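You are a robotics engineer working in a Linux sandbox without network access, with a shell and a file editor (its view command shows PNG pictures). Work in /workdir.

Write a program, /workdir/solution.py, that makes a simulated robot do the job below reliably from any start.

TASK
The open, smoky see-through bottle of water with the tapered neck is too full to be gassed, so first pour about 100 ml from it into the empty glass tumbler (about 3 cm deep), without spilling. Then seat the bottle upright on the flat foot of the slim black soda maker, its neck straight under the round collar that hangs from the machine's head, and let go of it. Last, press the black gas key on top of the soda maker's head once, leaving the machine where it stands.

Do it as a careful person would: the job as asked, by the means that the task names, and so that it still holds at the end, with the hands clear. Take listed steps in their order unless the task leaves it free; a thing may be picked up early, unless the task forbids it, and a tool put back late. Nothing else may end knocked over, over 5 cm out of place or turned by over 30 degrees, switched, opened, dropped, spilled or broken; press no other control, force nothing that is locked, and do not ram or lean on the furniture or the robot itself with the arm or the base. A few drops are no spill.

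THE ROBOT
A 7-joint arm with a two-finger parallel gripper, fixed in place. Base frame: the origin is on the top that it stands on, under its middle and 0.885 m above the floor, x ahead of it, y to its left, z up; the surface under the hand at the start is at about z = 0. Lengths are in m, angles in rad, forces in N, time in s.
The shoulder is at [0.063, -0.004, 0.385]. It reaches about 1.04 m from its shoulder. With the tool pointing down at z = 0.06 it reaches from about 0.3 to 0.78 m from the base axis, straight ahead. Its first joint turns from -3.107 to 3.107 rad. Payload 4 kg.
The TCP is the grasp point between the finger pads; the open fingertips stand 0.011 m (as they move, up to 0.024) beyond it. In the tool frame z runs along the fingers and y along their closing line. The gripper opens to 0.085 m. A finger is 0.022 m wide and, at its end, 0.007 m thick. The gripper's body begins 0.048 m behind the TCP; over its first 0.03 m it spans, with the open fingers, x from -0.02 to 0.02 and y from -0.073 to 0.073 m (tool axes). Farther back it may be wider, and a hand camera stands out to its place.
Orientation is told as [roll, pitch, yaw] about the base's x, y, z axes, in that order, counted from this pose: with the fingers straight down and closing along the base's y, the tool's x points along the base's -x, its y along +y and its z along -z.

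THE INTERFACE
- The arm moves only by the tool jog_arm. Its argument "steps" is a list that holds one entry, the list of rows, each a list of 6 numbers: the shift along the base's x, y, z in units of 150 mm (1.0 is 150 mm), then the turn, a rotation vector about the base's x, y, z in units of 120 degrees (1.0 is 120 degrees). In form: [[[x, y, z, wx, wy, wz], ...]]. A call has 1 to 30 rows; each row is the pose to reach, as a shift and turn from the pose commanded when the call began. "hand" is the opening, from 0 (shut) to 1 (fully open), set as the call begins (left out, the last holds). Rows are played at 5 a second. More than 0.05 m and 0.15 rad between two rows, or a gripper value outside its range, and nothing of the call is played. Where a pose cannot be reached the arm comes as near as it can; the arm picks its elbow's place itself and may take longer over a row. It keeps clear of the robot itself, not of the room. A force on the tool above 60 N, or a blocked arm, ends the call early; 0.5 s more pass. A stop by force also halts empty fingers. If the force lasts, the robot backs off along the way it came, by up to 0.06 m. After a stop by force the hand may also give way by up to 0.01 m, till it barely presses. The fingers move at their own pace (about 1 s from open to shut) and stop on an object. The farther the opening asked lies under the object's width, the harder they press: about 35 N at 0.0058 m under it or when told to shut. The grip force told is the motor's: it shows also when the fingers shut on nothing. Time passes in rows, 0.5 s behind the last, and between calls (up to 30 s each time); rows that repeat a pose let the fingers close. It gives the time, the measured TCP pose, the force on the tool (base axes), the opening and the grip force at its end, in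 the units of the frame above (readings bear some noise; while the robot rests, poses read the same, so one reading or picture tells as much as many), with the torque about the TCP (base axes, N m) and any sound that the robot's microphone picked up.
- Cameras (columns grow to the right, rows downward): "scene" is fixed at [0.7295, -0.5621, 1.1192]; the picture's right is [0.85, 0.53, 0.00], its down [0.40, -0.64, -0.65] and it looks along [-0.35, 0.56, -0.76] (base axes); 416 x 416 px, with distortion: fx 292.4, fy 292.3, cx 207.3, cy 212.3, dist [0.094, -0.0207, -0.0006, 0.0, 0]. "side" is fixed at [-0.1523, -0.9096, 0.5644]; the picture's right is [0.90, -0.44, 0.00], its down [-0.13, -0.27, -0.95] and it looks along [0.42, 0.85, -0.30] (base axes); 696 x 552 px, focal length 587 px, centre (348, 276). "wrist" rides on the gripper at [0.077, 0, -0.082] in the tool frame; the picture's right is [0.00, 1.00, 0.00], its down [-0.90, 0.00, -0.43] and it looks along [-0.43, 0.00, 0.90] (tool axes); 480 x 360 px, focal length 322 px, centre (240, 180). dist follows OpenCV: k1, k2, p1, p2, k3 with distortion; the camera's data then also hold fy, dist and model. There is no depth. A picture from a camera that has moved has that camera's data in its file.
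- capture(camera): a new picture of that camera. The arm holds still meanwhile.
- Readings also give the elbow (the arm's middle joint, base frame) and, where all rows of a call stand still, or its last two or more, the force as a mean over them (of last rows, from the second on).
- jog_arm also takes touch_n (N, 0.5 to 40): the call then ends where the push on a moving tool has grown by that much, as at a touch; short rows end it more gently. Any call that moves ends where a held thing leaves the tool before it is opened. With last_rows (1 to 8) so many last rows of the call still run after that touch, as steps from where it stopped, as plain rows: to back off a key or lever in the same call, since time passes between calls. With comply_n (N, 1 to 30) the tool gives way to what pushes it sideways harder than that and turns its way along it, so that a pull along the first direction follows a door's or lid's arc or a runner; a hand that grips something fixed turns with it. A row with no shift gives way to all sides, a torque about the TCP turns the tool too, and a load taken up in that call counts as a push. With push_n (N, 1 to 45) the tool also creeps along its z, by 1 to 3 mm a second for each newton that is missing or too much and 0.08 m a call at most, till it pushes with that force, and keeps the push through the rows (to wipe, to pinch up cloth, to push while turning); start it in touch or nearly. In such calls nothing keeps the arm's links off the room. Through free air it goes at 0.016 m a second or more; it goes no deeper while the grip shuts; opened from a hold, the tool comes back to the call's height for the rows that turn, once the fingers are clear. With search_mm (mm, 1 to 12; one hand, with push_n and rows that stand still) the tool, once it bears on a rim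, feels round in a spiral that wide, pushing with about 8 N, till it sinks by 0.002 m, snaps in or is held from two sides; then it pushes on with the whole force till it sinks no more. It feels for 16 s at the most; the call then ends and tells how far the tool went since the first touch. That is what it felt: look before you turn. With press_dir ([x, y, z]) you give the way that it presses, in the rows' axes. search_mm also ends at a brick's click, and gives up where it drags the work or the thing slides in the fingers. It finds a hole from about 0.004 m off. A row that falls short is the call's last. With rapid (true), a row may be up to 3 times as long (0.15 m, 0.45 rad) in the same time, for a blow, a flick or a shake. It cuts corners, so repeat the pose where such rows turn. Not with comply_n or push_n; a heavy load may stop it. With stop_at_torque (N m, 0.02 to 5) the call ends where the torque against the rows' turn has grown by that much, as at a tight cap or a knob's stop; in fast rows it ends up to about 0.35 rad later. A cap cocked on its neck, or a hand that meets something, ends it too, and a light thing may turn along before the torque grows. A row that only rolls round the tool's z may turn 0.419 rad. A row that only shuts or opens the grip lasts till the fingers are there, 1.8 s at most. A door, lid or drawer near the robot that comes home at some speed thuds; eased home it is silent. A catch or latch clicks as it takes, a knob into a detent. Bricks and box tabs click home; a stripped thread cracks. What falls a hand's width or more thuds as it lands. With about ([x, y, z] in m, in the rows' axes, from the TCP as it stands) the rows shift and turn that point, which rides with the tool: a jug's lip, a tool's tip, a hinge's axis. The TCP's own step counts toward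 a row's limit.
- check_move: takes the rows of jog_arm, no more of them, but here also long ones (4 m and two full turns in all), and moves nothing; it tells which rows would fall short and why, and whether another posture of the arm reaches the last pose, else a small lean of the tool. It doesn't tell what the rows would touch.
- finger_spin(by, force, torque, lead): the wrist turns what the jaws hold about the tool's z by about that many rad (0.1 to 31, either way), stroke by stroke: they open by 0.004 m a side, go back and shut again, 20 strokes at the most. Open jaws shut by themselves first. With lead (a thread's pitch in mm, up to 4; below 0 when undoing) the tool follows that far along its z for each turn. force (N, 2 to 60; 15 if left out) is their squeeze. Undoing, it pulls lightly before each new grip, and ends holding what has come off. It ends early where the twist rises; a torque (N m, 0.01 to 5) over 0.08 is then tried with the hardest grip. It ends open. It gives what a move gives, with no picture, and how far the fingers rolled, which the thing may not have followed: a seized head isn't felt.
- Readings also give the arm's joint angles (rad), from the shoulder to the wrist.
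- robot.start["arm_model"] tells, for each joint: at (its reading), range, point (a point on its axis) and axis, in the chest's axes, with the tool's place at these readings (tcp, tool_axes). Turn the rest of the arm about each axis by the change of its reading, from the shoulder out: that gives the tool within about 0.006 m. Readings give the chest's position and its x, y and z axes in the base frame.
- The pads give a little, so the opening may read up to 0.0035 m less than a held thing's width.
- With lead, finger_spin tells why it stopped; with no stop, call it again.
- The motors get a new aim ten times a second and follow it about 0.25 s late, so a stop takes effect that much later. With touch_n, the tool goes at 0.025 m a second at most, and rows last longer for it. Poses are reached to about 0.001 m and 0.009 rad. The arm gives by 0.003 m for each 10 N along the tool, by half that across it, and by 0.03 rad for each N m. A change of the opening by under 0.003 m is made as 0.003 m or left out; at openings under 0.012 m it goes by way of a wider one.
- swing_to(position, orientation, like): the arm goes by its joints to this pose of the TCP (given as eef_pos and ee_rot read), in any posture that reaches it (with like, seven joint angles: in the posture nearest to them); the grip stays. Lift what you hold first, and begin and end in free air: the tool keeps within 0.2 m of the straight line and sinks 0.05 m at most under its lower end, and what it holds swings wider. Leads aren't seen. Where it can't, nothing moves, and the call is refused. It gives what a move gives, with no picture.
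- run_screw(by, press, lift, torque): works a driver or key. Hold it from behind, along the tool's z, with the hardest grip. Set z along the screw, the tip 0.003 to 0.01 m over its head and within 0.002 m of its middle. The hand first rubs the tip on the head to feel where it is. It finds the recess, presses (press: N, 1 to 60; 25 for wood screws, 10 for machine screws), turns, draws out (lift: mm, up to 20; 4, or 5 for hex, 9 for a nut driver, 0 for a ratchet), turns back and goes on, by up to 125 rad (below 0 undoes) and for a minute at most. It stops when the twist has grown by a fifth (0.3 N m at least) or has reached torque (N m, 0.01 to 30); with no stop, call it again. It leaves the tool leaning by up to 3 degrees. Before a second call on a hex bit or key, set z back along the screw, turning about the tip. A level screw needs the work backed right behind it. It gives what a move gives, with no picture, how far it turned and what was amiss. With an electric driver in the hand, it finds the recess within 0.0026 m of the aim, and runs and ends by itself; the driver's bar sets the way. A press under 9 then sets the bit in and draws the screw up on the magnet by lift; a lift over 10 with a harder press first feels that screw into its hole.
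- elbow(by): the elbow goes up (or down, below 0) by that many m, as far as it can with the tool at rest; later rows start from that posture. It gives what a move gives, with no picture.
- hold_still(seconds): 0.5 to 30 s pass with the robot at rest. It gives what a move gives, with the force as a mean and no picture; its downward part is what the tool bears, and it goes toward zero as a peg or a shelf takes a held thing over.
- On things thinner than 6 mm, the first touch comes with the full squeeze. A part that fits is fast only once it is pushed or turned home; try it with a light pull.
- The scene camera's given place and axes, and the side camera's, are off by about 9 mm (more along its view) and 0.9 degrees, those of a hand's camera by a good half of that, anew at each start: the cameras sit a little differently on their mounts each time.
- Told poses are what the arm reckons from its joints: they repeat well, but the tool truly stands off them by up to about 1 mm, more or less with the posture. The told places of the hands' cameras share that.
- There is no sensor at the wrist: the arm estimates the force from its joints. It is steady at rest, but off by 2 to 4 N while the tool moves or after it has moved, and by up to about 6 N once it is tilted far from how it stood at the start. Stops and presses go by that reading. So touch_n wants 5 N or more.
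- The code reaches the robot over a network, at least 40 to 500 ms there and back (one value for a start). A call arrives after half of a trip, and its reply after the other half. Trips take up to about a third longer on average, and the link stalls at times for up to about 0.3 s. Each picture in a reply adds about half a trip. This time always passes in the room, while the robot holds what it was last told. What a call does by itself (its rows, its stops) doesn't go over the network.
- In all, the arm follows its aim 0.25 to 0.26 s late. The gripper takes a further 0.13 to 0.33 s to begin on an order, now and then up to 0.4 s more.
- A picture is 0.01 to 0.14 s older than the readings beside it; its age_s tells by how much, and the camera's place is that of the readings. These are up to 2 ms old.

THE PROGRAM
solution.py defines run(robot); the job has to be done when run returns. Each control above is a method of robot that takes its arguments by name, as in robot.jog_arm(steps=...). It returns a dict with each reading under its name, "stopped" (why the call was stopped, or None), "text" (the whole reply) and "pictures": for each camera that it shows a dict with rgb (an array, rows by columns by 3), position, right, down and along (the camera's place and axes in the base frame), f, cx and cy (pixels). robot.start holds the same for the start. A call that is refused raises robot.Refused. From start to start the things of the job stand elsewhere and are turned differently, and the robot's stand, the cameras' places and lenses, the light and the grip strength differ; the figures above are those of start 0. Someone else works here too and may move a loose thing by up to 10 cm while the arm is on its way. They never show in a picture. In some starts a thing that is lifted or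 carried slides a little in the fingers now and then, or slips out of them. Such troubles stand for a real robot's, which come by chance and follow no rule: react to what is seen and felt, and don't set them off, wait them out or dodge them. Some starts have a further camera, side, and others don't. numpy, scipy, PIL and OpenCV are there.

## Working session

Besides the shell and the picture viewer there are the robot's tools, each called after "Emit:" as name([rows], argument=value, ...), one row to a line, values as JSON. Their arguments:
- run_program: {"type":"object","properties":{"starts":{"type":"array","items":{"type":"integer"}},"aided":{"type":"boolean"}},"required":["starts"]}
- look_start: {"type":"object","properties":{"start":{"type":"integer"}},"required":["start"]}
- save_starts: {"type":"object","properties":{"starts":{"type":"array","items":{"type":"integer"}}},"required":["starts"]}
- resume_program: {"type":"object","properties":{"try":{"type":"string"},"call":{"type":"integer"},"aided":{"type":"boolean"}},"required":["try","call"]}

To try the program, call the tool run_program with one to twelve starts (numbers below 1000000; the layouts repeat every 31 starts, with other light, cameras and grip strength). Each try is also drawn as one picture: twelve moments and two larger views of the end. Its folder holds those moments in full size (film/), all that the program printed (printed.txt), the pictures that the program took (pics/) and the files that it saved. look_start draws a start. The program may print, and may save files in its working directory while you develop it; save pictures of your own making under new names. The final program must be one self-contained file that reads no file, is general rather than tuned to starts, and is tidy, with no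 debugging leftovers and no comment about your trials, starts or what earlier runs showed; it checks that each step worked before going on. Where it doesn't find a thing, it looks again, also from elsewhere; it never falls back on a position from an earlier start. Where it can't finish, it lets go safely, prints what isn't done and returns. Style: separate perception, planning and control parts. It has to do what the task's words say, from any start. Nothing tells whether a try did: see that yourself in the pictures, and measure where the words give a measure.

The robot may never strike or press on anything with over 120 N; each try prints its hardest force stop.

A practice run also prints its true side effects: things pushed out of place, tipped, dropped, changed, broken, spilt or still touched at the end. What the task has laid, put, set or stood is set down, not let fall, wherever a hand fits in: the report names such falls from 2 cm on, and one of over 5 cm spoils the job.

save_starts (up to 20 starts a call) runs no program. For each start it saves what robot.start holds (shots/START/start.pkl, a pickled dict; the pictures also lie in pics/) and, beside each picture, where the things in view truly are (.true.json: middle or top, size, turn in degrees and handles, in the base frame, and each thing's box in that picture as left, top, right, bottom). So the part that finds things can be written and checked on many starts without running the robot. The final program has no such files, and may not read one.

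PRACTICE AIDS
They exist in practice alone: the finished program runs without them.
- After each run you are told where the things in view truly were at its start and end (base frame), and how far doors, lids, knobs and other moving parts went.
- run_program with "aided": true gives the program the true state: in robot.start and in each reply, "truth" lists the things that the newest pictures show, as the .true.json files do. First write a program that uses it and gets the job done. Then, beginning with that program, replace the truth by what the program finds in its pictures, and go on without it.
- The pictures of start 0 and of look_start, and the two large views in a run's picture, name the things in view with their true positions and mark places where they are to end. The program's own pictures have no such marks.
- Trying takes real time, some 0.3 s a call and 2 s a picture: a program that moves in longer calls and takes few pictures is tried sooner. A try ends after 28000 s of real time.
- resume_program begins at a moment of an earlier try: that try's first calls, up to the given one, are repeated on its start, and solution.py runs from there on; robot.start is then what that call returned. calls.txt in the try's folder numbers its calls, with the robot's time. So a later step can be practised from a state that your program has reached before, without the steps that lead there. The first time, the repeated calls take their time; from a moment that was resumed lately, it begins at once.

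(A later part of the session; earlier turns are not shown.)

```bash
cd /workdir && cat src/c_see.py
```

```text
# ---------------------------------------------------------------------------
# Perception
# ---------------------------------------------------------------------------

def sample(image, uv):
    """The image's values at pixel places of any shape."""
    flat = np.clip(np.nan_to_num(uv.reshape(-1, 2)), -9, 9999).astype(np.float32)
    padded = np.vstack([flat, np.zeros((-len(flat) % 1000 or 1000, 2), np.float32)]).reshape(-1, 1000, 2)
    values = cv2.remap(image, padded, None, cv2.INTER_LINEAR, borderMode=cv2.BORDER_REPLICATE)
    return values.ravel()[:len(flat)].reshape(uv.shape[:-1])


def blur(image, sigma):
    return cv2.GaussianBlur(np.asarray(image, np.float32), (0, 0), sigma)


class View:
    """A picture with its camera; `mount` corrects the camera's told place and axes."""

    def __init__(self, picture, open_hand=True):
        self.rgb = blur(picture["rgb"], 0.6)
        self.grey = self.rgb.mean(2) + 8.0
        self.told_eye = np.array(picture["position"], float)
        self.told_axes = turn(rotvec_of(np.column_stack([picture[k] for k in ("right", "down", "along")])))
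        self.focal = np.array([picture["f"], picture.get("fy", picture["f"])])
        self.centre = np.array([picture["cx"], picture["cy"]]) - 0.5
        self.dist = picture.get("dist", np.zeros(5))
        self.clear = np.zeros(self.grey.shape, np.float32)
        self.clear[3:-3, 3:-3] = 1
        if open_hand:
            height, width = self.grey.shape
            self.clear[int(0.6 * height):, :int(0.32 * width)] = 0
            self.clear[int(0.6 * height):, int(0.68 * width):] = 0
        self.logs = {}
        self.set_mount(np.zeros(6))

    def set_mount(self, mount):
        self.eye = self.told_eye + self.told_axes @ mount[:3]
        self.axes = self.told_axes @ turn(mount[3:])
        return self

    def relative_to(self, origin, axes):
        """The same view in another frame."""
        other = copy.copy(self)
        other.eye, other.axes = (self.eye - origin) @ axes, axes.T @ self.axes
        return other

    def log_colours(self, sigma):
        if sigma not in self.logs:
            self.logs[sigma] = cv2.split(np.log(blur(self.rgb, sigma) + 8.0))
        return self.logs[sigma]

    def project(self, points):
        local = (points - self.eye) @ self.axes
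        xy = np.clip(local[..., :2] / np.maximum(local[..., 2:], 1e-4), -1.6, 1.6)
        if np.any(self.dist):
            square = (xy ** 2).sum(-1, keepdims=True)
            xy = xy * (1 + square * (self.dist[0] + square * self.dist[1]))
        return xy * self.focal + self.centre

    def on_plane(self, uv, z=0.0):
        """Where pixels of a camera without distortion lie on a level plane."""
        rays = np.c_[(uv - self.centre) / self.focal, np.ones(len(uv))] @ self.axes.T
        return self.eye + rays * (z - self.eye[2]) / rays[:, 2:]

    def shows(self, points, solids=()):
        """Which points lie in the picture, behind neither the fingers nor one of the solids."""
        shown = (sample(self.clear, self.project(points)) > 0.99) & ((points - self.eye) @ self.axes[:, 2] > 0.02)
        if len(solids) and shown.any():
            share = np.linspace(0.02, 0.98, 50)[:, None, None]
            shown[shown] = (distance_to(solids, self.eye + share * (points[shown] - self.eye)) > 0.003).all(0)
        return shown


def table_grid(step, z=0.0):
    """Points of a level plane over all that the arm can reach, rows along y."""
    x, y = np.meshgrid(np.arange(-0.7, 1.25, step), np.arange(-1.15, 1.15, step))
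    return np.dstack([x, y, np.full(x.shape, z)])


def match_edges(view, points, normals, reach, line=False, image=None):
    """Looks across an outline for steps from dark to light, or for a thin dark line.

    Gives the pixel found for each point, the outline's normal there and the contrast.
    """
    uv = view.project(points)
    across = unit(view.project(points + 1e-4 * normals) - uv)
    along = across[:, ::-1] * [1, -1]
    steps = np.arange(-reach - 2, reach + 2.1, 0.5)
    spots = uv[:, None] + steps[:, None] * across[:, None]
    image = view.grey if image is None else image
    profile = sum(sample(image, spots + side * along[:, None]) for side in (-1, 0, 1)) / 3
    if line:
        response = np.minimum(profile[:, :-8], profile[:, 8:]) - profile[:, 4:-4]
        response = ndimage.gaussian_filter1d(response, 1.0, axis=1)
    else:
        response = profile[:, 6:-2] - profile[:, 2:-6]
    steps, rows = steps[4:-4], np.arange(len(uv))
    best = np.clip((response * np.exp(-0.5 * (steps / reach) ** 2)).argmax(1), 1, len(steps) - 2)
    before, peak, after = (response[rows, best + k] for k in (-1, 0, 1))
    shift = steps[best] + 0.5 * np.clip(0.5 * (before - after) / np.minimum(before - 2 * peak + after, -1e-6), -1, 1)
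    contrast = np.where(peak >= 0.9 * np.maximum(before, after), peak / profile[rows, best + 4], 0.0)
    return uv + shift[:, None] * across, across, contrast


# Outlines. Each takes poses (n, 2 or 3) and the camera's place, and gives points
# (n, m, 3), their outward normals and which of them are on the outline from there.

def sight_normals(points, tangents, outward, eye):
    normals = unit(np.cross(tangents, points - eye))
    return normals * np.sign((normals * outward).sum(-1, keepdims=True))


def circle_outline(poses, eye, radius, z, degrees):
    """Part of a level circle; 0 degrees is the side toward the camera."""
    toward = np.arctan2(eye[1] - poses[:, 1:2], eye[0] - poses[:, :1])
    outward = heading(toward + rad(degrees))
    points = np.c_[poses[:, :2], np.broadcast_to(z, len(poses))][:, None] + np.reshape(radius, (-1, 1, 1)) * outward
    return points, sight_normals(points, np.cross(UP, outward), outward, eye), np.ones(outward.shape[:2], bool)


def side_outline(poses, eye, z, radius, slope):
    """The two flanks of an upright round thing."""
    z, radius, slope = (np.tile(v, 2) for v in np.broadcast_arrays(z, radius, slope))
    dx, dy = eye[0] - poses[:, :1], eye[1] - poses[:, 1:2]
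    cosine = (radius + slope * (eye[2] - z)) / np.hypot(dx, dy)
    outward = heading(np.arctan2(dy, dx) + np.repeat([1, -1], len(z) // 2) * np.arccos(np.clip(cosine, -1, 1)))
    points = np.c_[poses[:, :2], np.zeros(len(poses))][:, None] + radius[:, None] * outward + z[:, None] * UP
    return points, unit(outward - slope[:, None] * UP), np.abs(cosine) < 0.9


def box_outline(poses, eye, x, y, z, rounding, sides, count=10):
    """The level edges of a rounded box that bound it in the picture, on the named sides."""
    points, tangents, outward = [], [], []
    share = np.linspace(0.08, 0.92, count)
    local_eye = (eye - on_table(poses[0])) @ turn(poses[0, 2] * UP)
    for side in sides:
        axis, sign = {"front": (0, -1), "back": (0, 1), "right": (1, -1), "left": (1, 1)}[side]
        face, span = (x, y)[axis][(sign + 1) // 2], (y, x)[axis]
        edge = np.empty((count, 3))
        edge[:, axis], edge[:, 1 - axis] = face - sign * rounding, span[0] + share * np.ptp(span)
        edge[:, 2] = z[0] + rounding if sign * (local_eye[axis] - face) > 0 else z[1] - rounding
        points.append(edge)
        tangents.append(np.tile(np.eye(3)[1 - axis], (count, 1)))
        outward.append(np.tile(sign * np.eye(3)[axis], (count, 1)))
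    spin = turn(poses[:, 2:] * UP).transpose(0, 2, 1)
    points = np.vstack(points) @ spin + np.c_[poses[:, :2], np.zeros(len(poses))][:, None]
    normals = sight_normals(points, np.vstack(tangents) @ spin, np.vstack(outward) @ spin, eye)
    return points + rounding * normals, normals, np.ones(points.shape[:2], bool)


def joined(*outlines):
    return tuple(np.concatenate(parts, 1) for parts in zip(*outlines))


def bottle_outline(poses, eye):
    """Low down, the water's edge shows more than the faint wall around it."""
    z = np.r_[np.linspace(0.01, 0.13, 10), np.linspace(0.144, 0.184, 5), np.linspace(0.196, 0.217, 4)]
    radius = bottle_radius(z) - np.interp(z, [0.0, 0.13, 0.2], [BOTTLE_WALL, 0.0007, 0.0003])
    return joined(side_outline(poses, eye, z, radius, bottle_slope(z)),
                  circle_outline(poses, eye, BODY_RADIUS - BOTTLE_WALL, BOTTLE_WALL, np.linspace(-60, 60, 7)),
                  circle_outline(poses, eye, NECK_RADIUS, BOTTLE_HEIGHT, np.linspace(125, 235, 5)))


def tumbler_outline(poses, eye):
    """The rim, a thin dark line; from low down and far off only its two ends show."""
    degrees = np.arange(0, 360, 6)
    points, normals, _ = circle_outline(poses, eye, RIM_RADIUS, TUMBLER_HEIGHT - 0.001, degrees)
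    plain = (unit(eye - points)[..., 2] > 0.55) | (np.linalg.norm(eye - points, axis=-1) < 0.17)
    return points, normals, plain | (np.abs(np.sin(rad(degrees))) > 0.6)


def canister_outline(poses, eye):
    return joined(side_outline(poses, eye, np.linspace(0.01, 0.19, 10), CANISTER_RADIUS - 0.0005, 0.0),
                  circle_outline(poses, eye, CANISTER_RADIUS, 0.0, np.linspace(-60, 60, 9)),
                  circle_outline(poses, eye, CANISTER_RADIUS + 0.0005, CANISTER_HEIGHT, np.linspace(120, 240, 9)))


def soda_maker_outline(poses, eye):
    return joined(box_outline(poses, eye, (-0.0595, 0.04), (-0.049, 0.049), (0.0, FOOT_TOP), 0.005,
                              ("front", "left", "right"), 14),
                  box_outline(poses, eye, (-0.025, 0.07), (-0.0286, 0.0286), (0.29, 0.335), 0.008, ("left", "right")))


def outline_scores(views, outline, poses, width, solids=()):
    """How much darker than its surroundings the thing would be at each of the poses, from 0 to 1."""
    total, count = np.zeros(len(poses)), np.zeros(len(poses))
    for view in views:
        light = np.log(blur(view.grey, 1.0))
        for part in np.array_split(np.arange(len(poses)), len(poses) // 4000 + 1):
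            points, normals, used = outline(poses[part], view.eye)
            used &= view.shows(points, solids)
            step = (sample(light, view.project(points + width * normals))
                    - sample(light, view.project(points - width * normals)))
            total[part] += (np.clip(step / 0.5, -1, 1) * used).sum(1)
            count[part] += used.sum(1)
    return total / (count + 0.4 * points.shape[1])


def fit_outline(views, outline, pose, solids=(), line=False, reaches=(10, 5, 3, 2)):
    """Refines a pose on the edges in the views. Also gives the share of the outline that was found."""
    start, spread = np.array(pose, float), np.array([0.02, 0.02, 0.1])[:len(pose)]
    pose = start

    def misses(guess):
        gaps = [((view.project(outline(guess[None], view.eye)[0][0, used]) - found) * across).sum(1)
                for view, used, found, across in matches]
        return np.concatenate(gaps + [0.3 * (guess - start) / spread])

    for reach in reaches:
        matches, expected = [], 0
        for view in views:
            points, normals, used = (part[0] for part in outline(pose[None], view.eye))
            used = np.flatnonzero(used & view.shows(points, solids))
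            if len(used):
                found, across, contrast = match_edges(view, points[used], normals[used], reach, line)
                good = contrast > 0.05
                matches.append((view, used[good], found[good], across[good]))
                expected += len(used)
        fit = least_squares(misses, pose, loss="cauchy", f_scale=max(0.5, reach / 5), x_scale=spread)
        pose = fit.x
    return pose, (np.abs(fit.fun[:-len(pose)]) < 1.2).sum() / max(expected, 15)


# The hand camera's mount.

FINGER_EDGES = [((-0.006, 0.0427, 0.0105), (0.004, 0.0427, 0.0105), (0, -1, 0)),
                ((-0.011, 0.0427, -0.018), (-0.011, 0.0427, 0.002), (0, -1, 0)),
                ((0.0095, 0.0435, 0.0075), (0.0095, 0.0475, 0.0075), (1, 0, 1))]


def finger_view(pictures):
    """The mean of the pictures, in which only the open fingers stay sharp, as a view in the tool's frame."""
    axes = turn([0.0, -CAMERA_DIP, 0.0]) @ turn([0.0, 0.0, np.pi / 2])
    view = View(dict(pictures[0], rgb=np.mean([picture["rgb"] for picture in pictures], 0),
                     position=CAMERA_PLACE, right=axes[:, 0], down=axes[:, 1], along=axes[:, 2]))
    view.grey = np.maximum(view.rgb[..., 0] - view.rgb[..., 2], 0) + 20
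    points, normals = [], []
    for mirror in ([1, 1, 1], [1, -1, 1]):
        for a, b, outward in np.array(FINGER_EDGES) * mirror:
            points.append(np.linspace(a, b, 6))
            normals.append(sight_normals(points[-1], b - a, outward, view.eye))
    return view, np.vstack(points), np.vstack(normals)


def table_picture(view, grid):
    """The table's grain as seen from straight above, and where the view shows it."""
    uv = view.project(grid)
    wooden = (view.rgb[..., 0] - view.rgb[..., 2] > 0.4 * view.grey) & (view.grey > 60)
    shown = view.shows(grid) & (sample(np.float32(wooden), uv) > 0.5) & (np.linalg.norm(grid - view.eye, axis=2) < 1)
    light = sample(np.log(view.grey), uv)
    grain = np.clip(128 + 600 * (blur(light, 0.8) - blur(light, 6)), 0, 255)
    return np.uint8(grain), cv2.erode(np.uint8(shown), np.ones((15, 15)))


def table_tracks(views, gate, levels, step=0.002):
    """Pixels that show the same spot of the table in two views."""
    grid = table_grid(step)
    pictures, tracks = [table_picture(view, grid) for view in views], []
    flow = dict(winSize=(21, 21), maxLevel=levels)
    for (one, (a, shown_a)), (other, (b, shown_b)) in itertools.combinations(zip(views, pictures), 2):
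        both = shown_a & shown_b
        spots = cv2.goodFeaturesToTrack(a, 40, 0.08, 10, mask=both, blockSize=9) if both.sum() > 500 else None
        if spots is None:
            continue
        there, found, _ = cv2.calcOpticalFlowPyrLK(a, b, spots, None, **flow)
        back, found_back, _ = cv2.calcOpticalFlowPyrLK(b, a, there, None, **flow)
        good = ((found & found_back > 0) & (np.linalg.norm(back - spots, axis=2) < 0.3)
                & (np.linalg.norm(there - spots, axis=2) < gate))[:, 0]
        if good.sum() > 3:
            places = [grid[0, 0] + step * np.c_[uv[good, 0], np.zeros(good.sum())] for uv in (spots, there)]
            tracks.append((one, one.project(places[0]), other, other.project(places[1])))
    return tracks


def calibrate_mount(pictures, mount=None):
    """How the hand's camera truly sits, from the table's grain and the open fingers' edges."""
    views = [View(picture) for picture in pictures]
    fingers, points, normals = finger_view(pictures)
    spread = np.repeat([0.005, 0.008], 3)

    def misses(guess):
        for view in views + [fingers]:
            view.set_mount(guess)
        gaps = [(one.on_plane(a) - other.on_plane(b))[:, :2].ravel() / 0.0008 for one, a, other, b in tracks]
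        edges = ((fingers.project(points) - found) * across).sum(1) * (contrast > 0.15) / (0.25 * reach)
        return np.concatenate(gaps + [edges, guess / spread])

    stages = [(14, 2, 40), (4, 1, 10), (2, 0, 3)] if mount is None else [(3, 0, 5), (2, 0, 3)]
    mount = np.zeros(6) if mount is None else mount
    for gate, levels, reach in stages:
        for view in views + [fingers]:
            view.set_mount(mount)
        tracks = table_tracks(views, gate, levels)
        found, across, contrast = match_edges(fingers, points, normals, reach)
        for loss in ("soft_l1", "cauchy"):
            mount = least_squares(misses, mount, loss=loss, x_scale=spread).x
    return mount
```

```bash
cd /workdir && cat src/c_see2.py src/c_see3.py
```

```text
# The bottle close up: its see-through wall shows as a faint, sharp edge against anything,
# and its water as bluer than what lies around it.

def colour_steps(view, points, normals, sigma, shifts=(0.0,)):
    """The change of the logarithm of each colour outward across an outline, and so many pixels beyond it."""
    uv = view.project(points)
    across = unit(view.project(points + 1e-4 * normals) - uv)
    return [np.stack([sample(channel, uv + (shift + 1.5 * sigma) * across)
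                      - sample(channel, uv + (shift - 1.5 * sigma) * across)
                      for channel in view.log_colours(sigma)], -1) for shift in shifts]


def mean_shown(view, values, points, used):
    used = used & view.shows(points)
    return (values * used).sum(1) / (used.sum(1) + 0.1 * used.shape[1])


def glass_scores(view, outline, sigma):
    """How much there is an edge on each outline, and none just outside of it."""
    points, normals, used = outline
    millimetre = 0.001 * view.focal[0] / np.linalg.norm(points.mean((0, 1)) - view.eye)
    edge, *beyond = np.linalg.norm(colour_steps(view, points, normals, sigma,
                                                (0.0, 2.7 * sigma, 2.7 * sigma + millimetre)), axis=-1)
    values = np.minimum(edge / 0.1, 1) - 0.75 * np.minimum(np.max(beyond, 0) / 0.15, 1)
    return mean_shown(view, values, points, used)


def water_scores(view, outline, sigma):
    """How much each outline bounds water."""
    points, normals, used = outline
    steps, = colour_steps(view, points, normals, sigma)
    warmer = np.clip((steps[..., 0] - steps[..., 2]) / 0.15, -0.3, 1)
    return mean_shown(view, (warmer + np.minimum(np.linalg.norm(steps, axis=-1) / 0.3, 1)) / 2, points, used)


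def glass_outline(eyes, lowest):
    """The flanks and the shoulder of the bottle in its own frame, for each place of the camera in that frame."""
    body = np.linspace(lowest, SHOULDER_HEIGHT - 0.001, int((SHOULDER_HEIGHT - lowest) / 0.009) + 5)
    z = np.r_[body, np.linspace(SHOULDER_HEIGHT + 0.001, 0.187, 12), np.linspace(0.193, 0.219, 6)]
    flanks = side_outline(np.zeros((len(eyes), 2)), eyes.T[..., None], z, bottle_radius(z) - 0.0002, bottle_slope(z))
    share = np.linspace(0.15, 0.85, 5)[:, None]
    outward = np.hstack([unit((flanks[0][:, k - 1, None] * (1 - share) + flanks[0][:, k, None] * share) * [1, 1, 0])
                         for k in (len(body), len(body) + len(z))])
    shoulder = SHOULDER_HEIGHT * UP + (BODY_RADIUS - 0.0002) * outward
    return joined(flanks, (shoulder, sight_normals(shoulder, np.cross(UP, outward), outward, eyes[:, None]),
                           np.ones(outward.shape[:2], bool)))


def shore_scores(view, places, levels, sigma, sides=(180, 0)):
    """How much the water's far (180) and near (0) shore show at these places and levels."""
    return np.mean([water_scores(view, circle_outline(places, view.eye, bottle_radius(levels) - BOTTLE_WALL, levels,
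                                                      side + np.linspace(-60, 60, 27)), sigma) for side in sides], 0)


def best_guess(scores, guesses, step, sigmas):
    """Climbs from a grid of guesses to the best score, on ever sharper pictures."""
    rng = np.random.default_rng(0)
    for sigma, keep, size in zip(sigmas, (60, 40, 20, 10), (1.0, 0.7, 0.4, 0.25)):
        best = guesses[np.argsort(-scores(guesses, sigma))[:keep]]
        guesses = np.vstack([best, np.repeat(best, 30, 0) + rng.normal(0, size * np.array(step), (30 * keep, len(step)))])
    final = scores(guesses, sigmas[-1])
    return guesses[np.argmax(final)], final.max()


def find_standing(view, near, level):
    """The place of the bottle within 0.03 m of `near` even before dark things, and its score."""
    def scores(places, sigma):
        bases = np.c_[places, np.zeros(len(places))]
        points, normals, used = glass_outline(view.eye - bases, 0.06)
        inner = BODY_RADIUS - BOTTLE_WALL
        flanks = side_outline(places, view.eye, np.linspace(0.008, 0.07, 10), inner, 0.0)
        bottom = circle_outline(places, view.eye, inner, 0.0035, np.linspace(-65, 65, 14))
        return np.mean([glass_scores(view, (points + bases[:, None], normals, used), sigma),
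                        water_scores(view, flanks, sigma), water_scores(view, bottom, sigma),
                        shore_scores(view, places, np.full(len(places), level), sigma)], 0)

    shifts = np.arange(-0.03, 0.0301, 0.0015)
    return best_guess(scores, near + np.array(list(itertools.product(shifts, shifts))), [0.001, 0.001],
                      (2.0, 1.5, 1.0, 1.0))


def find_held(view, height, level):
    """How the bottle has shifted (ahead, left, up, lean ahead, lean left) at the TCP, and the score of that.

    The view's frame is that of the bottle as it is thought to be held. For a tilted bottle the level is None.
    """
    def scores(shifts, sigma):
        axes = turn(np.c_[-shifts[:, 4], shifts[:, 3], np.zeros(len(shifts))])
        bases, back = shifts[:, :3] + height * (UP - axes[:, :, 2]), axes.transpose(0, 2, 1)
        points, normals, used = glass_outline(((view.eye - bases)[:, None] @ axes)[:, 0], 0.106)
        score = glass_scores(view, (points @ back + bases[:, None], normals @ back, used), sigma)
        if level is not None:
            surface = bases + level * axes[:, :, 2]
            score += 0.5 * shore_scores(view, surface, surface[:, 2], sigma, sides=(180,))
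        unmoved = np.exp(-0.5 * ((shifts / [0.003, 0.002, 0.002, 0.03, 0.01]) ** 2).sum(1))
        return score + 0.04 * unmoved - 0.02 * ((shifts / [0.006, 0.001, 0.03, 0.15, 0.01]) ** 2).sum(1)

    shifts = itertools.product(np.arange(-0.012, 0.0121, 0.003), [0.0], np.arange(-0.039, 0.0151, 0.0015),
                               np.arange(-0.32, 0.321, 0.02), [0.0])
    return best_guess(scores, np.array(list(shifts)), [0.001, 0.0005, 0.001, 0.012, 0.005], (3.0, 2.0, 1.2, 1.2))


def water_level(sightings):
    """The water's level from views of the standing bottle, each with the bottle's place; None if unclear."""
    levels = np.arange(0.045, 0.19, 0.00025)
    scores = np.mean([shore_scores(view, np.tile(xy, (len(levels), 1)), levels, 1.2) for view, xy in sightings], 0)
    scores = ndimage.gaussian_filter1d(scores, 1.5)
    best = np.argmax(scores)
    rival = scores[np.abs(levels - levels[best]) > 0.005].max()
    return levels[best] if scores[best] > max(0.27, 1.2 * rival) else None


def rim_missing(view, place, base, axes):
    """Whether the tumbler's rim fails to show within 0.008 m of its place, beside a bottle with that base and axes."""
    points, _, used = (part[0] for part in tumbler_outline(place[None], view.eye))
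    x, y, z = ((view.eye + np.linspace(0, 1, 60)[:, None, None] * (points - view.eye) - base) @ axes).T
    used &= view.shows(points) & ~((np.hypot(x, y) < bottle_radius(z) + 0.0015) & (z < BOTTLE_HEIGHT)).any(1)
    if used.sum() < 8:
        return False
    shifts = np.array(list(itertools.product(np.arange(-0.008, 0.0081, 0.001), repeat=2)))
    points, normals, _ = (part[:, used] for part in tumbler_outline(place + shifts, view.eye))
    light = np.log(view.grey)
    inside, *line, outside = (sample(light, view.project(points + across * normals))
                              for across in (-0.003, -0.0005, 0.0, 0.0005, 0.003))
    score = np.clip((np.minimum(inside, outside) - np.min(line, 0)) / 0.2, 0, 1).mean(1).max()
    return score < np.interp(used.sum(), [8, 24], [0.75, 0.55])


# Finding the things anywhere on the table.

# Level patches of the drinks station, as (height, x span, y span, weight): dark tops weigh
# more than zero, and the free room about them, through which the table or floor shows, less.
STATION_PATCHES = [(0.41, (-0.11, 0.13), (0.085, 0.31), 2.0), (0.41, (-0.2, -0.15), (0.0, 0.3), -0.5),
                   (0.41, (0.16, 0.2), (0.08, 0.45), -1.0), (0.41, (-0.1, 0.1), (-0.22, -0.16), -0.5),
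                   (0.34, (-0.02, 0.11), (-0.02, 0.02), 1.0), (0.34, (-0.33, -0.13), (0.49, 0.64), 1.0),
                   (0.22, (-0.025, 0.035), (-0.14, -0.08), 1.0), (0.22, (-0.03, 0.08), (-0.2, -0.175), -0.7),
                   (0.0, (-0.05, 0.0), (-0.035, 0.035), 1.0), (0.0, (-0.03, 0.04), (-0.14, -0.08), 1.0),
                   (0.0, (-0.3, -0.1), (-0.18, 0.04), -1.5)]
CANISTER_BAY = (0.005, -0.111, 0.0)


def darkness_maps(views, z, step):
    """Per view, how dark a level plane looks, from -1 (like the table) to 1; NaN where unseen."""
    grid, bright = table_grid(step, z), np.percentile([view.rgb[..., 0] for view in views], 80)
    return np.array([np.where(view.shows(grid), sample(np.clip((0.5 - view.rgb[..., 0] / bright) / 0.15, -1, 1),
                                                       view.project(grid)), np.nan) for view in views])


def station_outline(poses, eye):
    """The soda maker with its neighbours, the canister and the ice maker's lid."""
    bay = poses[:, :2] + (turn(poses[:, 2:] * UP) @ CANISTER_BAY)[:, :2]
    return joined(soda_maker_outline(poses, eye), canister_outline(bay, eye),
                  box_outline(poses, eye, (-0.1215, 0.1375), (0.072, 0.325), (0.41, 0.41), 0.0, ("front", "right", "back")))


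def find_station(views, step=0.01):
    """The rough pose of the soda maker among its neighbours, or None."""
    layers, margin = {}, 80
    for z in {patch[0] for patch in STATION_PATCHES}:
        maps = darkness_maps(views, z, step)
        layers[z] = np.pad(np.float32(np.nansum(maps, 0) / (np.isfinite(maps).sum(0) + 0.3)), margin)
    grid, peaks = table_grid(step), []
    rows, columns = grid.shape[:2]
    for yaw in np.arange(-np.pi, np.pi, rad(4)):
        score = np.zeros((rows, columns), np.float32)
        for z, x, y, weight in STATION_PATCHES:
            probes = list(itertools.product(np.linspace(*x, 3), np.linspace(*y, 4), [0.0]))
            for dx, dy, _ in np.rint(placed(probes, (0.0, 0.0, yaw)) / step).astype(int) + margin:
                score += weight / len(probes) * layers[z][dy:dy + rows, dx:dx + columns]
        peaks.append((score.max(), *grid.reshape(-1, 3)[score.argmax(), :2], yaw))
    fits = []
    while peaks and len(fits) < 4:
        pose = np.array(max(peaks)[1:])
        peaks = [peak for peak in peaks if abs(wrap(peak[3] - pose[2])) > 0.15]
        for width, spread in ((0.012, [0.012, 0.012, 0.04]), (0.005, [0.004, 0.004, 0.013])):
            poses = pose + np.array(list(itertools.product(range(-3, 4), repeat=3))) * spread
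            scores = outline_scores(views, station_outline, poses, width)
            pose = poses[np.argmax(scores)]
        fits.append((scores.max(), *pose))
    score, *pose = max(fits)
    return fit_outline(views, station_outline, pose, reaches=(4, 3, 2))[0] if score > 0.33 else None


def search_near(views, outline, pose, solids, distance):
    """The best fit of a dark thing within that distance of a pose, and the share of its outline found."""
    shifts = np.arange(-distance, distance + 0.001, 0.007)
    poses = pose + np.array(list(itertools.product(*[shifts, shifts, rad(np.arange(-20, 21, 5))][:len(pose)])))
    poses = poses[np.argsort(-outline_scores(views, outline, poses, 0.007))[:30]]
    return fit_outline(views, outline, poses[np.argmax(outline_scores(views, outline, poses, 0.007, solids))], solids)


def open_places(grid, solids, radius):
    """Where on the table a thing of this radius can stand within the arm's reach."""
    spots = grid * [1, 1, 0] + 0.01 * UP
    return (distance_to(list(solids) + STAND_SOLIDS, spots) > radius) & (np.linalg.norm(spots, axis=-1) < 0.9)


def best_places(places, scores, least, count=3):
    """The places with the highest scores that lie well apart."""
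    chosen = []
    for k in np.argsort(-scores)[:2000]:
        if scores[k] > least and all(np.linalg.norm(places[k] - other) > 0.05 for other in chosen):
            chosen.append(places[k])
    return chosen[:count]


def bottle_candidates(views, solids, step=0.006):
    """Likely places of the bottle, the best first."""
    grid = table_grid(step)
    maps = np.concatenate([darkness_maps(views, z, step) for z in (0.03, 0.1)])
    dark = (np.nansum(maps, 0) > -0.4 * np.isfinite(maps).sum(0)) & open_places(grid, solids, BODY_RADIUS - 0.008)
    places = grid[dark][:, :2]
    if not len(places):
        return []
    return best_places(places, outline_scores(views, bottle_outline, places, 0.007), 0.2)


def tumbler_candidates(views, solids, step=0.002):
    """Likely places of the tumbler, whose rim is a thin dark ring, the best first."""
    grid = table_grid(step, TUMBLER_HEIGHT - 0.001)
    offsets = np.rint(heading(rad(np.arange(0, 360, 7.5)))[:, :2] * RIM_RADIUS / step).astype(int).reshape(6, -1, 2)
    ridge, count = np.zeros(grid.shape[:2], np.float32), np.zeros(grid.shape[:2], np.float32)
    for view in views:
        size = 2 * int(1.0 / max(view.eye[2] - TUMBLER_HEIGHT, 0.2)) + 3
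        closed = cv2.morphologyEx(view.grey, cv2.MORPH_CLOSE, np.ones((size, size)))
        shown = view.shows(grid) & (np.linalg.norm(grid - view.eye, axis=2) < 0.85)
        ridge += shown * sample(np.minimum((1 - view.grey / closed) / 0.25, 1), view.project(grid))
        count += shown
    ridge = ridge / np.maximum(count, 1)
    ridge = cv2.dilate(ridge, np.ones((2, 2))) - blur(ridge, 4)
    sectors = np.sort([np.mean([np.roll(ridge, (-dy, -dx), (0, 1)) for dx, dy in sector], 0) for sector in offsets], 0)
    free = open_places(grid, solids, TUMBLER_RADIUS - 0.008)
    return best_places(grid[free][:, :2], sectors[:5].mean(0)[free], 0.12)
```

```bash
cd /workdir && cat src/d_plan.py
```

```text
# ---------------------------------------------------------------------------
# Planning
# ---------------------------------------------------------------------------

CEILING = 1.05


class Arm:
    """Kinematics, for many postures at once."""

    def __init__(self, start):
        model, chest = start["arm_model"], np.array(start["chest position"])
        self.at = np.array(model["at"])
        self.low, self.high = np.array(model["range"]).T
        self.points = np.array(model["point"]) + chest
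        self.axes = unit(np.array(model["axis"]))
        self.tcp = np.array(model["tcp"]) + chest
        self.tool = turn(rotvec_of(np.array(model["tool_axes"]).T))
        self.cross = np.cross(np.eye(3), self.axes[:, None])

    def forward(self, q):
        """The TCP, the tool's axes, and a point and the direction of each joint's axis."""
        change = np.atleast_2d(q) - self.at
        count = len(change)
        rot, shift = np.tile(np.eye(3), (count, 1, 1)), np.zeros((count, 3))
        points, axes = np.empty((count, 7, 3)), np.empty((count, 7, 3))
        for i, cross in enumerate(self.cross):
            points[:, i], axes[:, i] = rot @ self.points[i] + shift, rot @ self.axes[i]
            angle = change[:, i, None, None]
            rot = rot @ (np.eye(3) + np.sin(angle) * cross + (1 - np.cos(angle)) * (cross @ cross))
            shift = points[:, i] - rot @ self.points[i]
        return rot @ self.tcp + shift, rot @ self.tool, points, axes

    def follow(self, q, position, axes, rounds=3):
        """Reaches poses by the least joint motion, as the robot's own jog does."""
        q = np.atleast_2d(q)
        for _ in range(rounds):
            tcp, tool, points, joints = self.forward(q)
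            jacobian = np.concatenate([np.cross(joints, tcp[:, None] - points), joints], 2)
            error = np.concatenate([position - tcp, rotvec_of(axes @ tool.transpose(0, 2, 1))], 1)
            gram = jacobian.transpose(0, 2, 1) @ jacobian + 1e-4 * np.eye(6)
            step = (jacobian @ np.linalg.solve(gram, error[..., None]))[..., 0]
            q = q + step * np.minimum(1.0, 0.5 / (np.abs(step).max(1, keepdims=True) + 1e-9))
        return q, np.linalg.norm(error, axis=1) < 2e-3

    def solve(self, position, axes, rng, tries):
        """Postures for each of the poses, and the number of the pose that each one reaches."""
        which = np.repeat(np.arange(len(position)), tries)
        wrist = position[which] - 0.31 * axes[which, :, 2]
        seeds = rng.normal([0, 0.7, 0, 1.7, 0, 0, 0], [0, 0.4, 0.9, 0.3, 1.0, 0.9, 1.0], (len(which), 7))
        seeds[:, 0] = np.arctan2(wrist[:, 1], wrist[:, 0] - self.points[0, 0]) + 0.7 * seeds[:, 2]
        q, reached = self.follow(seeds, position[which], axes[which], rounds=18)
        q = wrap(q)
        good = reached & (self.room(q) > 0.12)
        return q[good], which[good]

    def room(self, q):
        """How far the joints are from their ends; the straight elbow counts as one."""
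        ends = np.minimum(q - self.low, self.high - q)
        return np.minimum(ends.min(-1), q[..., 3] - 0.25)


def distance_to(solids, points):
    """Signed distance from each point to the nearest of the solids."""
    x, y, z = (points[..., i].astype(np.float32) for i in range(3))
    nearest = np.full(x.shape, 9.0, np.float32)
    for cx, cy, yaw, half_x, half_y, rounding, bottom, top in np.array(solids, np.float32).reshape(-1, 8):
        dx, dy = x - cx, y - cy
        a = np.abs(dx * np.cos(yaw) + dy * np.sin(yaw)) - half_x
        b = np.abs(dy * np.cos(yaw) - dx * np.sin(yaw)) - half_y
        level = np.hypot(np.maximum(a, 0), np.maximum(b, 0)) + np.minimum(np.maximum(a, b), 0) - rounding
        height = np.maximum(bottom - z, z - top)
        outside = np.hypot(np.maximum(level, 0), np.maximum(height, 0))
        nearest = np.minimum(nearest, outside + np.minimum(np.maximum(level, height), 0))
    return nearest


@dataclass
class Space:
    """What a motion has to keep clear of.

    The hand is meant to come close to the `taken` solids and its load to the `served` ones;
    the `ground` solids count for the load alone.
    """
    arm: Arm
    solids: list
    opening: float = FULL_OPENING
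    load: np.ndarray = field(default_factory=lambda: np.zeros((0, 4)))
    taken: list = field(default_factory=list)
    served: list = field(default_factory=list)
    ground: list = field(default_factory=list)

    def gaps(self, q):
        """The least gaps of the hand, the load and the arm's two links (0.015 m less), and the hand's height."""
        tcp, tool, points, _ = self.arm.forward(q)
        shoulder, upper_arm = points[:, 1, None], (points[:, 3] - points[:, 1])[:, None]
        fixed, gaps, heights = self.solids + STAND_SOLIDS, [], []
        for balls, solids in ((hand_balls(self.opening), self.served), (self.load, self.ground)):
            centres = tcp[:, None] + balls[:, :3] @ tool.transpose(0, 2, 1)
            share = np.clip(((centres - shoulder) * upper_arm).sum(2) / (upper_arm ** 2).sum(2), 0, 1)
            gap = np.min([distance_to(fixed + BASE_COLUMN + solids, centres), CEILING - centres[..., 2],
                          np.linalg.norm(centres - shoulder - share[..., None] * upper_arm, axis=2) - 0.062], 0)
            gaps.append((gap - balls[:, 3]).min(1, initial=1.0))
            heights.append((centres[..., 2] - balls[:, 3]).min(1, initial=1.0))
        for a, b, balls, own in ((1, 3, UPPER_ARM, []), (3, 5, FOREARM, BASE_COLUMN)):
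            share, radius = np.array(balls).T
            centres = points[:, a, None] + share[:, None] * (points[:, b] - points[:, a])[:, None]
            gap = np.minimum(distance_to(fixed + self.taken + self.served + own, centres), centres[..., 2])
            gaps.append((gap - radius).min(1) - 0.015)
        return np.array(gaps + heights[:1])

    def clearance(self, q):
        return self.gaps(q).min(0)

    def track(self, q, position, axes, least=0.008):
        """Follows paths (n, steps) from n postures. Gives the last postures and each path's risk."""
        q, alive, worst = q.copy(), np.arange(len(q)), np.zeros((6, len(q)))
        risk = np.full(len(q), np.inf)
        least = np.minimum(least, self.gaps(q) - 0.002) if len(q) else least
        for step in range(position.shape[1]):
            if not len(alive):
                break
            before = q[alive]
            q[alive], reached = self.arm.follow(before, position[alive, step], axes[alive, step])
            gaps, room = self.gaps(q[alive]), self.arm.room(q[alive])
            now = np.vstack([np.exp(-gaps / 0.015), np.exp(-room / 0.12) * 3]) * 4
            worst[:, alive] = np.maximum(worst[:, alive], now) + now / position.shape[1]
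            smooth = np.abs(q[alive] - before).max(1) < 0.45
            alive = alive[reached & smooth & (gaps > least[:, alive]).all(0) & (room > 0.1)]
        risk[alive] = worst[:, alive].sum(0)
        return q, risk


def joint_line(a, b, step=0.04):
    return np.linspace(a, b, int(np.abs(b - a).max() / step) + 2)


def line_check(space, start, goal):
    """A test for straight joint motions on the way from start to goal.

    They keep clear of the solids and above the tumbler's height; near their ends, as far as these do.
    """
    ends = space.gaps(np.array([start, goal])) - 0.004
    margins = np.array([0.035, 0.035, 0.025, 0.025, TUMBLER_HEIGHT + 0.015])[:, None]

    def free(a, b):
        line = joint_line(a, b)
        near_ends = [ends[:, k, None] + 0.04 * np.abs(line - end).max(1) for k, end in enumerate((start, goal))]
        return bool((space.gaps(line) > np.minimum(margins, np.minimum(*near_ends))).all())
    return free


def joint_route(space, start, goal, rng):
    """Postures that lead from start to goal by straight, free joint motions, or None."""
    free = line_check(space, start, goal)

    def grow(tree, toward, reach):
        nearest = int(np.argmin([np.linalg.norm(node - toward) for node, _ in tree]))
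        way = toward - tree[nearest][0]
        node = tree[nearest][0] + way * min(1.0, reach / (np.linalg.norm(way) + 1e-9))
        if not free(tree[nearest][0], node):
            return None
        tree.append((node, nearest))
        return node

    def branch(tree):
        nodes, index = [], len(tree) - 1
        while index is not None:
            nodes.append(tree[index][0])
            index = tree[index][1]
        return nodes

    if free(start, goal):
        return [start, goal]
    trees = [[(start, None)], [(goal, None)]]
    for round_ in range(900):
        one, other = trees[round_ % 2], trees[1 - round_ % 2]
        sample = start + rng.random() * (goal - start) + rng.normal(0, 0.25 + round_ / 500, 7)
        node = grow(one, np.clip(sample, space.arm.low + 0.4, space.arm.high - 0.15), 0.7)
        if node is not None and grow(other, node, np.inf) is not None:
            break
    else:
        return None
    route = branch(trees[0])[::-1] + branch(trees[1])[1:]
    for _ in range(80):
        dense = np.vstack([joint_line(a, b, 0.2)[:-1] for a, b in zip(route, route[1:])] + [goal])
        corners = [k for k, q in enumerate(dense) if any(np.array_equal(q, node) for node in route)]
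        i, j = np.sort(rng.choice(len(dense), 2, replace=False))
        if any(i < k < j for k in corners) and free(dense[i], dense[j]):
            route = [dense[k] for k in sorted({i, j, *corners}) if not i < k < j]
    return route


def swing_stops(arm, route):
    """Cuts a route into swings so short that the robot takes each one straight."""
    def pieces(a, b):
        tcp = arm.forward(np.linspace(a, b, 9))[0]
        bow = np.linalg.norm(tcp - np.linspace(tcp[0], tcp[-1], 9), axis=1).max()
        sag = min(tcp[0, 2], tcp[-1, 2]) - tcp[:, 2].min()
        if bow < 0.08 and sag < 0.02 and np.abs(b - a).max() < 1.6:
            return [b]
        return pieces(a, (a + b) / 2) + pieces((a + b) / 2, b)
    return [stop for a, b in zip(route, route[1:]) for stop in pieces(a, b)]


def camera_poses(target, azimuths, dips, distances):
    """Tool poses from which the hand's camera looks at the target."""
    azimuth, dip, distance = np.array(list(itertools.product(azimuths, dips, distances))).T
    axes = tool_axes(azimuth, dip - CAMERA_DIP)
    return target - distance[:, None] * tool_axes(azimuth, dip)[..., 2] - axes @ CAMERA_PLACE, axes


def route_to_any(space, start, position, axes, rng, cost=0.0, margin=0.03):
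    """A route to the handiest of these tool poses, and that pose's number."""
    q, which = space.arm.solve(position, axes, rng, max(6, 200 // len(position)))
    near, reached = space.arm.follow(np.tile(start, (len(position), 1)), position, axes, rounds=25)
    reached &= space.arm.room(near) > 0.12
    q, which = np.vstack([q, near[reached]]), np.r_[which, np.flatnonzero(reached)]
    if len(q):
        gap = space.clearance(q)
        price = (np.broadcast_to(cost, len(position))[which] + 0.15 * np.linalg.norm(q - start, axis=1)
                 + 0.1 * np.abs(q[:, [2, 4, 6]]).sum(1) - 10 * np.minimum(gap, 0.07)
                 - 2 * np.minimum(space.arm.room(q), 0.35))
        choice = []
        for k in np.argsort(price):
            if gap[k] > margin and len(choice) < 8 and all(np.abs(q[k] - q[other]).max() > 0.25 for other in choice):
                choice.append(k)
        straight = [k for k in choice
                    if price[k] < price[choice[0]] + 0.5 and line_check(space, start, q[k])(start, q[k])]
        for k in straight + choice[:3]:
            route = joint_route(space, start, q[k], rng)
            if route is not None:
                return route, which[k]
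    raise Trouble("no free way to that pose")


# Handling the bottle. A place is (x, y, height of its base, azimuth of the hand).

CARRY_HEIGHT = 0.015
APPROACH = 0.11
POUR_DISTANCE = 0.12
SEAT_RUN = 0.115
RELEASE_OPENING = 0.081


@dataclass(frozen=True)
class Grip:
    """A hold on the upright bottle: the TCP's height on it, the hand's pitch, and how far its axis lies ahead."""
    height: float
    pitch: float
    ahead: float

    def poses(self, places):
        azimuth = places[..., 3]
        return places[..., :3] + self.height * UP - self.ahead * heading(azimuth), tool_axes(azimuth, self.pitch)

    def frame(self, tcp, tool):
        """The middle of the held bottle's base, and its axes."""
        axes = tool @ tool_axes(0.0, self.pitch).T
        return tcp + axes @ [self.ahead, 0.0, -self.height], axes

    def place(self, tcp, tool):
        base, axes = self.frame(tcp, tool)
        return np.r_[base, np.arctan2(axes[1, 0], axes[0, 0])]

    def shifted(self, shift):
        return Grip(self.height - shift[2], np.clip(self.pitch - shift[3], rad(8), rad(30)), self.ahead + shift[0])

    def space(self, arm, scene, *served):
        """The space for the hand with the bottle in it."""
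        z = np.array([0.02, 0.05, 0.08, 0.11, 0.135, 0.16, 0.185, 0.21])
        centres = np.c_[np.full(len(z), self.ahead), np.zeros(len(z)), z - self.height] @ tool_axes(0.0, self.pitch)
        return Space(arm, scene.solids_but("bottle", *served), RELEASE_OPENING,
                     np.c_[centres, bottle_radius(z) + 0.003], served=scene.solids(*served),
                     ground=[] if served else unfit_ground(scene.station))


POURING_GRIP = Grip(0.083, rad(13), 0.003)  # at the tilted bottle's centre of mass
CARRYING_GRIP = Grip(0.1, rad(18), 0.003)  # keeps the wrist above the tumbler
SEATING_GRIP = Grip(0.1, rad(18), 0.007)  # keeps the knuckles short of the canister


def backed_off(places, distances):
    """For each place, the places that lie so far back along the hand's azimuth."""
    back = np.pad(heading(places[..., 3]), [(0, 0)] * (places.ndim - 1) + [(0, 1)])
    return places[..., None, :] - np.asarray(distances)[:, None] * back[..., None, :]


def at_height(places, z):
    return places * [1, 1, 0, 1] + [0, 0, z, 0]


@dataclass
class Starts:
    """Ways to take the bottle: postures before and at the grasp, the lifted bottle's places, their risks."""
    before: np.ndarray
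    holding: np.ndarray
    places: np.ndarray
    risks: np.ndarray


@dataclass
class Goals:
    """Places to carry the bottle to in a grip, and the tool's path that follows at each through its own space."""
    grip: Grip
    places: np.ndarray
    costs: np.ndarray
    position: np.ndarray
    axes: np.ndarray
    space: Space
    least: float = 0.008
    risks: np.ndarray = None

    def rated(self, rng):
        """The goals with the least risk of each one's path in any posture."""
        q, which = self.space.arm.solve(self.position[:, 0], self.axes[:, 0], rng, max(6, 600 // len(self.places)))
        free = self.space.clearance(q) > self.least
        risks = np.full(len(self.places), np.inf)
        np.minimum.at(risks, which[free], self.follow(q[free], which[free]))
        return replace(self, risks=risks)

    def follow(self, q, which):
        return self.space.track(q, self.position[which], self.axes[which], self.least)[1]


@dataclass
class Carry:
    """The posture before the grasp (None: as the arm stands), the grip, and the places to carry the bottle through."""
    before: np.ndarray
    grip: Grip
    places: np.ndarray
    cost: float

    @property
    def span(self):
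        return np.linalg.norm(np.ptp(self.places[:, :2], axis=0))


def grasp_starts(arm, scene, grip, q, rng, azimuth=None):
    """All ways to take the standing bottle; with an azimuth, only the way on from posture q."""
    anew = azimuth is None
    azimuth = np.arange(-np.pi, np.pi, rad(5)) if anew else np.array([azimuth])
    places = np.c_[np.tile(on_table(scene.bottle), (len(azimuth), 1)), azimuth]
    position, axes = grip.poses(backed_off(places, np.linspace(APPROACH, 0.0, 6)))
    space = Space(arm, scene.solids_but("bottle"), taken=scene.solids("bottle"))
    before, which = arm.solve(position[:, 0], axes[:, 0], rng, 24) if anew else (q[None], np.array([0]))
    if anew:
        free = space.clearance(before) > 0.012
        before, which = before[free], which[free]
    holding, risks = space.track(before, position[which], axes[which], least=0.005)
    risks += 0.15 * np.linalg.norm(before - q, axis=1)
    good = np.isfinite(risks)
    return Starts(before[good], holding[good], at_height(places[which[good]], CARRY_HEIGHT), risks[good])


def plan_carry(space, starts, goals, rng, samples=900):
    """The least risky way from one of the starts to one of the goals, low over the table; None if there is none."""
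    if not len(starts.places) or not np.isfinite(goals.risks).any():
        return None
    ways = goals.places - starts.places[:, None]
    ways[..., 3] = wrap(ways[..., 3])
    prior = (starts.risks[:, None] + goals.risks + goals.costs + 0.7 * np.abs(ways[..., 3])
             + 2 * np.linalg.norm(ways[..., :2], axis=2)).ravel()
    best, share = None, np.linspace(0.0, 1.0, 33)[:, None]
    for warmth in (0.5, 1.2, 3.0, 6.0):
        weight = np.exp((prior.min() - prior) / warmth)
        start, goal = np.divmod(rng.choice(len(prior), samples, p=weight / weight.sum()), len(goals.places))
        bows = rng.normal(0, [0.1, 0.1, 0.0, 0.35], (2, samples, 4)) * rng.uniform(-0.3, 1.5, (samples, 1)).clip(0)
        places = (starts.places[start, None] + share * ways[start, goal][:, None]
                  + np.sin(np.pi * share) * bows[0][:, None] + 0.3 * np.sin(2 * np.pi * share) * bows[1][:, None])
        q, costs = space.track(starts.holding[start], *goals.grip.poses(places))
        on = np.flatnonzero(np.isfinite(costs))
        costs[on] += goals.follow(q[on], goal[on])
        costs += (starts.risks[start] + goals.costs[goal]
                  + np.linalg.norm(np.diff(places, axis=1) * [4, 4, 4, 0.8], axis=2).sum(1))
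        k = int(np.argmin(costs))
        if np.isfinite(costs[k]) and (best is None or costs[k] < best.cost):
            best = Carry(starts.before[start[k]], goals.grip, places[k], costs[k])
        if best is not None and best.cost < prior.min() + 2.5 + 2 * warmth:
            break
    return best


def staging_goals(arm, scene, goals, rng, count=400):
    """Places at or near the handiest of the goals, where the bottle can stand to be taken anew from any side."""
    total = goals.risks + goals.costs
    weight = (1 + total - total.min()) ** -2.0
    which = rng.choice(len(total), count, p=weight / weight.sum())
    offsets = rng.normal(0, 1, (count, 2)) * rng.choice([0.0, 0.0, 0.04, 0.12], (count, 1))
    turns = rng.uniform(-np.pi, np.pi, count) * np.sqrt(rng.random(count))
    places = goals.places[which] + np.c_[offsets, np.zeros(count), turns]
    return Goals(CARRYING_GRIP, places, total[which] + 40 * np.linalg.norm(offsets, axis=1) + 0.5 * np.abs(turns),
                 *CARRYING_GRIP.poses(backed_off(at_height(places, 0.0), np.linspace(0.0, APPROACH, 5))),
                 Space(arm, scene.solids_but("bottle"))).rated(rng)


# Pouring.

def water_volume(level):
    z = np.linspace(BOTTLE_WALL, level, 200)
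    return 1e6 * np.pi * np.mean((bottle_radius(z) - BOTTLE_WALL) ** 2) * np.ptp(z)


def kept_volume(tilt):
    """What stays in the bottle at this tilt."""
    z = np.linspace(BOTTLE_WALL, BOTTLE_HEIGHT, 400)
    radius = bottle_radius(z) - BOTTLE_WALL
    shore = np.clip((radius[-1] - (BOTTLE_HEIGHT - z) / np.tan(tilt)) / radius, -1, 1)
    return 1e6 * np.mean(radius ** 2 * (np.arccos(shore) - shore * np.sqrt(1 - shore ** 2))) * np.ptp(z)


def tilt_keeping(volume):
    return brentq(lambda tilt: kept_volume(tilt) - np.clip(volume, 200, 640), rad(5), rad(95))


def pour_poses(grip, places, tumbler, tilts):
    """The tool's poses while the bottle tilts from its places till its lip is over the tumbler."""
    ahead, tilts = unit((on_table(tumbler) - places[:, :3]) * [1, 1, 0])[:, None], np.asarray(tilts)
    spin = turn((np.cross(UP, ahead) * tilts[:, None]).reshape(-1, 3)).reshape(len(places), -1, 3, 3)
    share = np.sin(np.pi / 2 * np.minimum(tilts / rad(55), 1.0))[:, None]
    upright_lip = places[:, None, :3] + NECK_RADIUS * ahead + BOTTLE_HEIGHT * UP
    lip = (1 - share) * upright_lip + share * (on_table(tumbler) + 0.004 * ahead)
    over_table = CARRY_HEIGHT + BOTTLE_HEIGHT * np.cos(tilts) + (BODY_RADIUS - NECK_RADIUS) * np.sin(tilts)
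    lip[..., 2] = np.maximum(over_table, TUMBLER_HEIGHT + 0.022 + 0.055 * np.cos(tilts))
    tcp, tool = grip.poses(places)
    return lip + (spin @ (tcp[:, None] - upright_lip)[..., None])[..., 0], spin @ tool[:, None]


def pour_goals(arm, scene, rng):
    """Places beside the tumbler. Best is to tilt sideways, so that the bottle lies on the lower finger."""
    sides = rad([-90, -75, -60, -45, -30, 30, 45, 60, 75, 90])
    toward, side = np.array(list(itertools.product(np.arange(-np.pi, np.pi, rad(7.5)), sides))).T
    places = np.c_[on_table(scene.tumbler, CARRY_HEIGHT) - POUR_DISTANCE * heading(toward), toward - side]
    moves = (POURING_GRIP.poses(backed_off(at_height(places, 0.0), np.linspace(APPROACH, 0.0, 4))),
             pour_poses(POURING_GRIP, places, scene.tumbler, rad(np.arange(0, 88, 6.2))))
    standing = distance_to(unfit_ground(scene.station), places[:, :3]) > BODY_RADIUS + 0.015
    return Goals(POURING_GRIP, places, np.where(standing, 6 * (np.pi / 2 - np.abs(side)), np.inf),
                 *(np.concatenate(parts, 1) for parts in zip(*moves)),
                 POURING_GRIP.space(arm, scene, "tumbler")).rated(rng)


# Seating the bottle and pressing the key.

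def seat_places(maker, azimuth, runs):
    """Places so far short of the seat: high enough for the foot's edge, then low enough for the collar."""
    places = on_table(maker) - np.asarray(runs)[:, None] * heading(maker[2])
    places[:, 2] = FOOT_TOP + np.interp(runs, [0.05, 0.08], [0.004, 0.009])
    return np.c_[places, np.full(len(places), azimuth)]


def seat_goals(arm, scene, rng):
    """Places before the soda maker's foot, from which the hand passes best between the machine's neighbours."""
    ways = np.array([seat_places(scene.maker, azimuth, np.linspace(SEAT_RUN, 0.0, 12))
                     for azimuth in scene.maker[2] + rad(np.arange(-4.0, 16.0, 0.5))])
    position, axes = SEATING_GRIP.poses(ways)
    balls = hand_balls(RELEASE_OPENING)
    centres = position[:, -1, None] + balls[:, :3] @ axes[:, -1].transpose(0, 2, 1)
    gaps = np.minimum((distance_to(scene.solids_but("bottle"), centres) - balls[:, 3]).min(1), 0.01)
    return Goals(SEATING_GRIP, at_height(ways[:, 0], CARRY_HEIGHT), 3000 * (gaps.max() - gaps), position, axes,
                 SEATING_GRIP.space(arm, scene, "maker"), max(gaps.max() - 0.003, -0.006)).rated(rng)


def key_poses(maker, heights):
    """Tool poses (n, heights) whose shut fingertips' lowest edge lies so high over the gas key, and their costs."""
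    azimuth, pitch = np.array(list(itertools.product(maker[2] + rad(np.arange(-10, 91, 10)),
                                                     rad([30, 40, 50, 60, 70])))).T
    axes = np.repeat(tool_axes(azimuth, pitch)[:, None], len(heights), 1)
    return placed(KEY_TOP, maker) + np.asarray(heights)[:, None] * UP - axes @ SHUT_TIP, axes, np.abs(pitch - rad(55))
```

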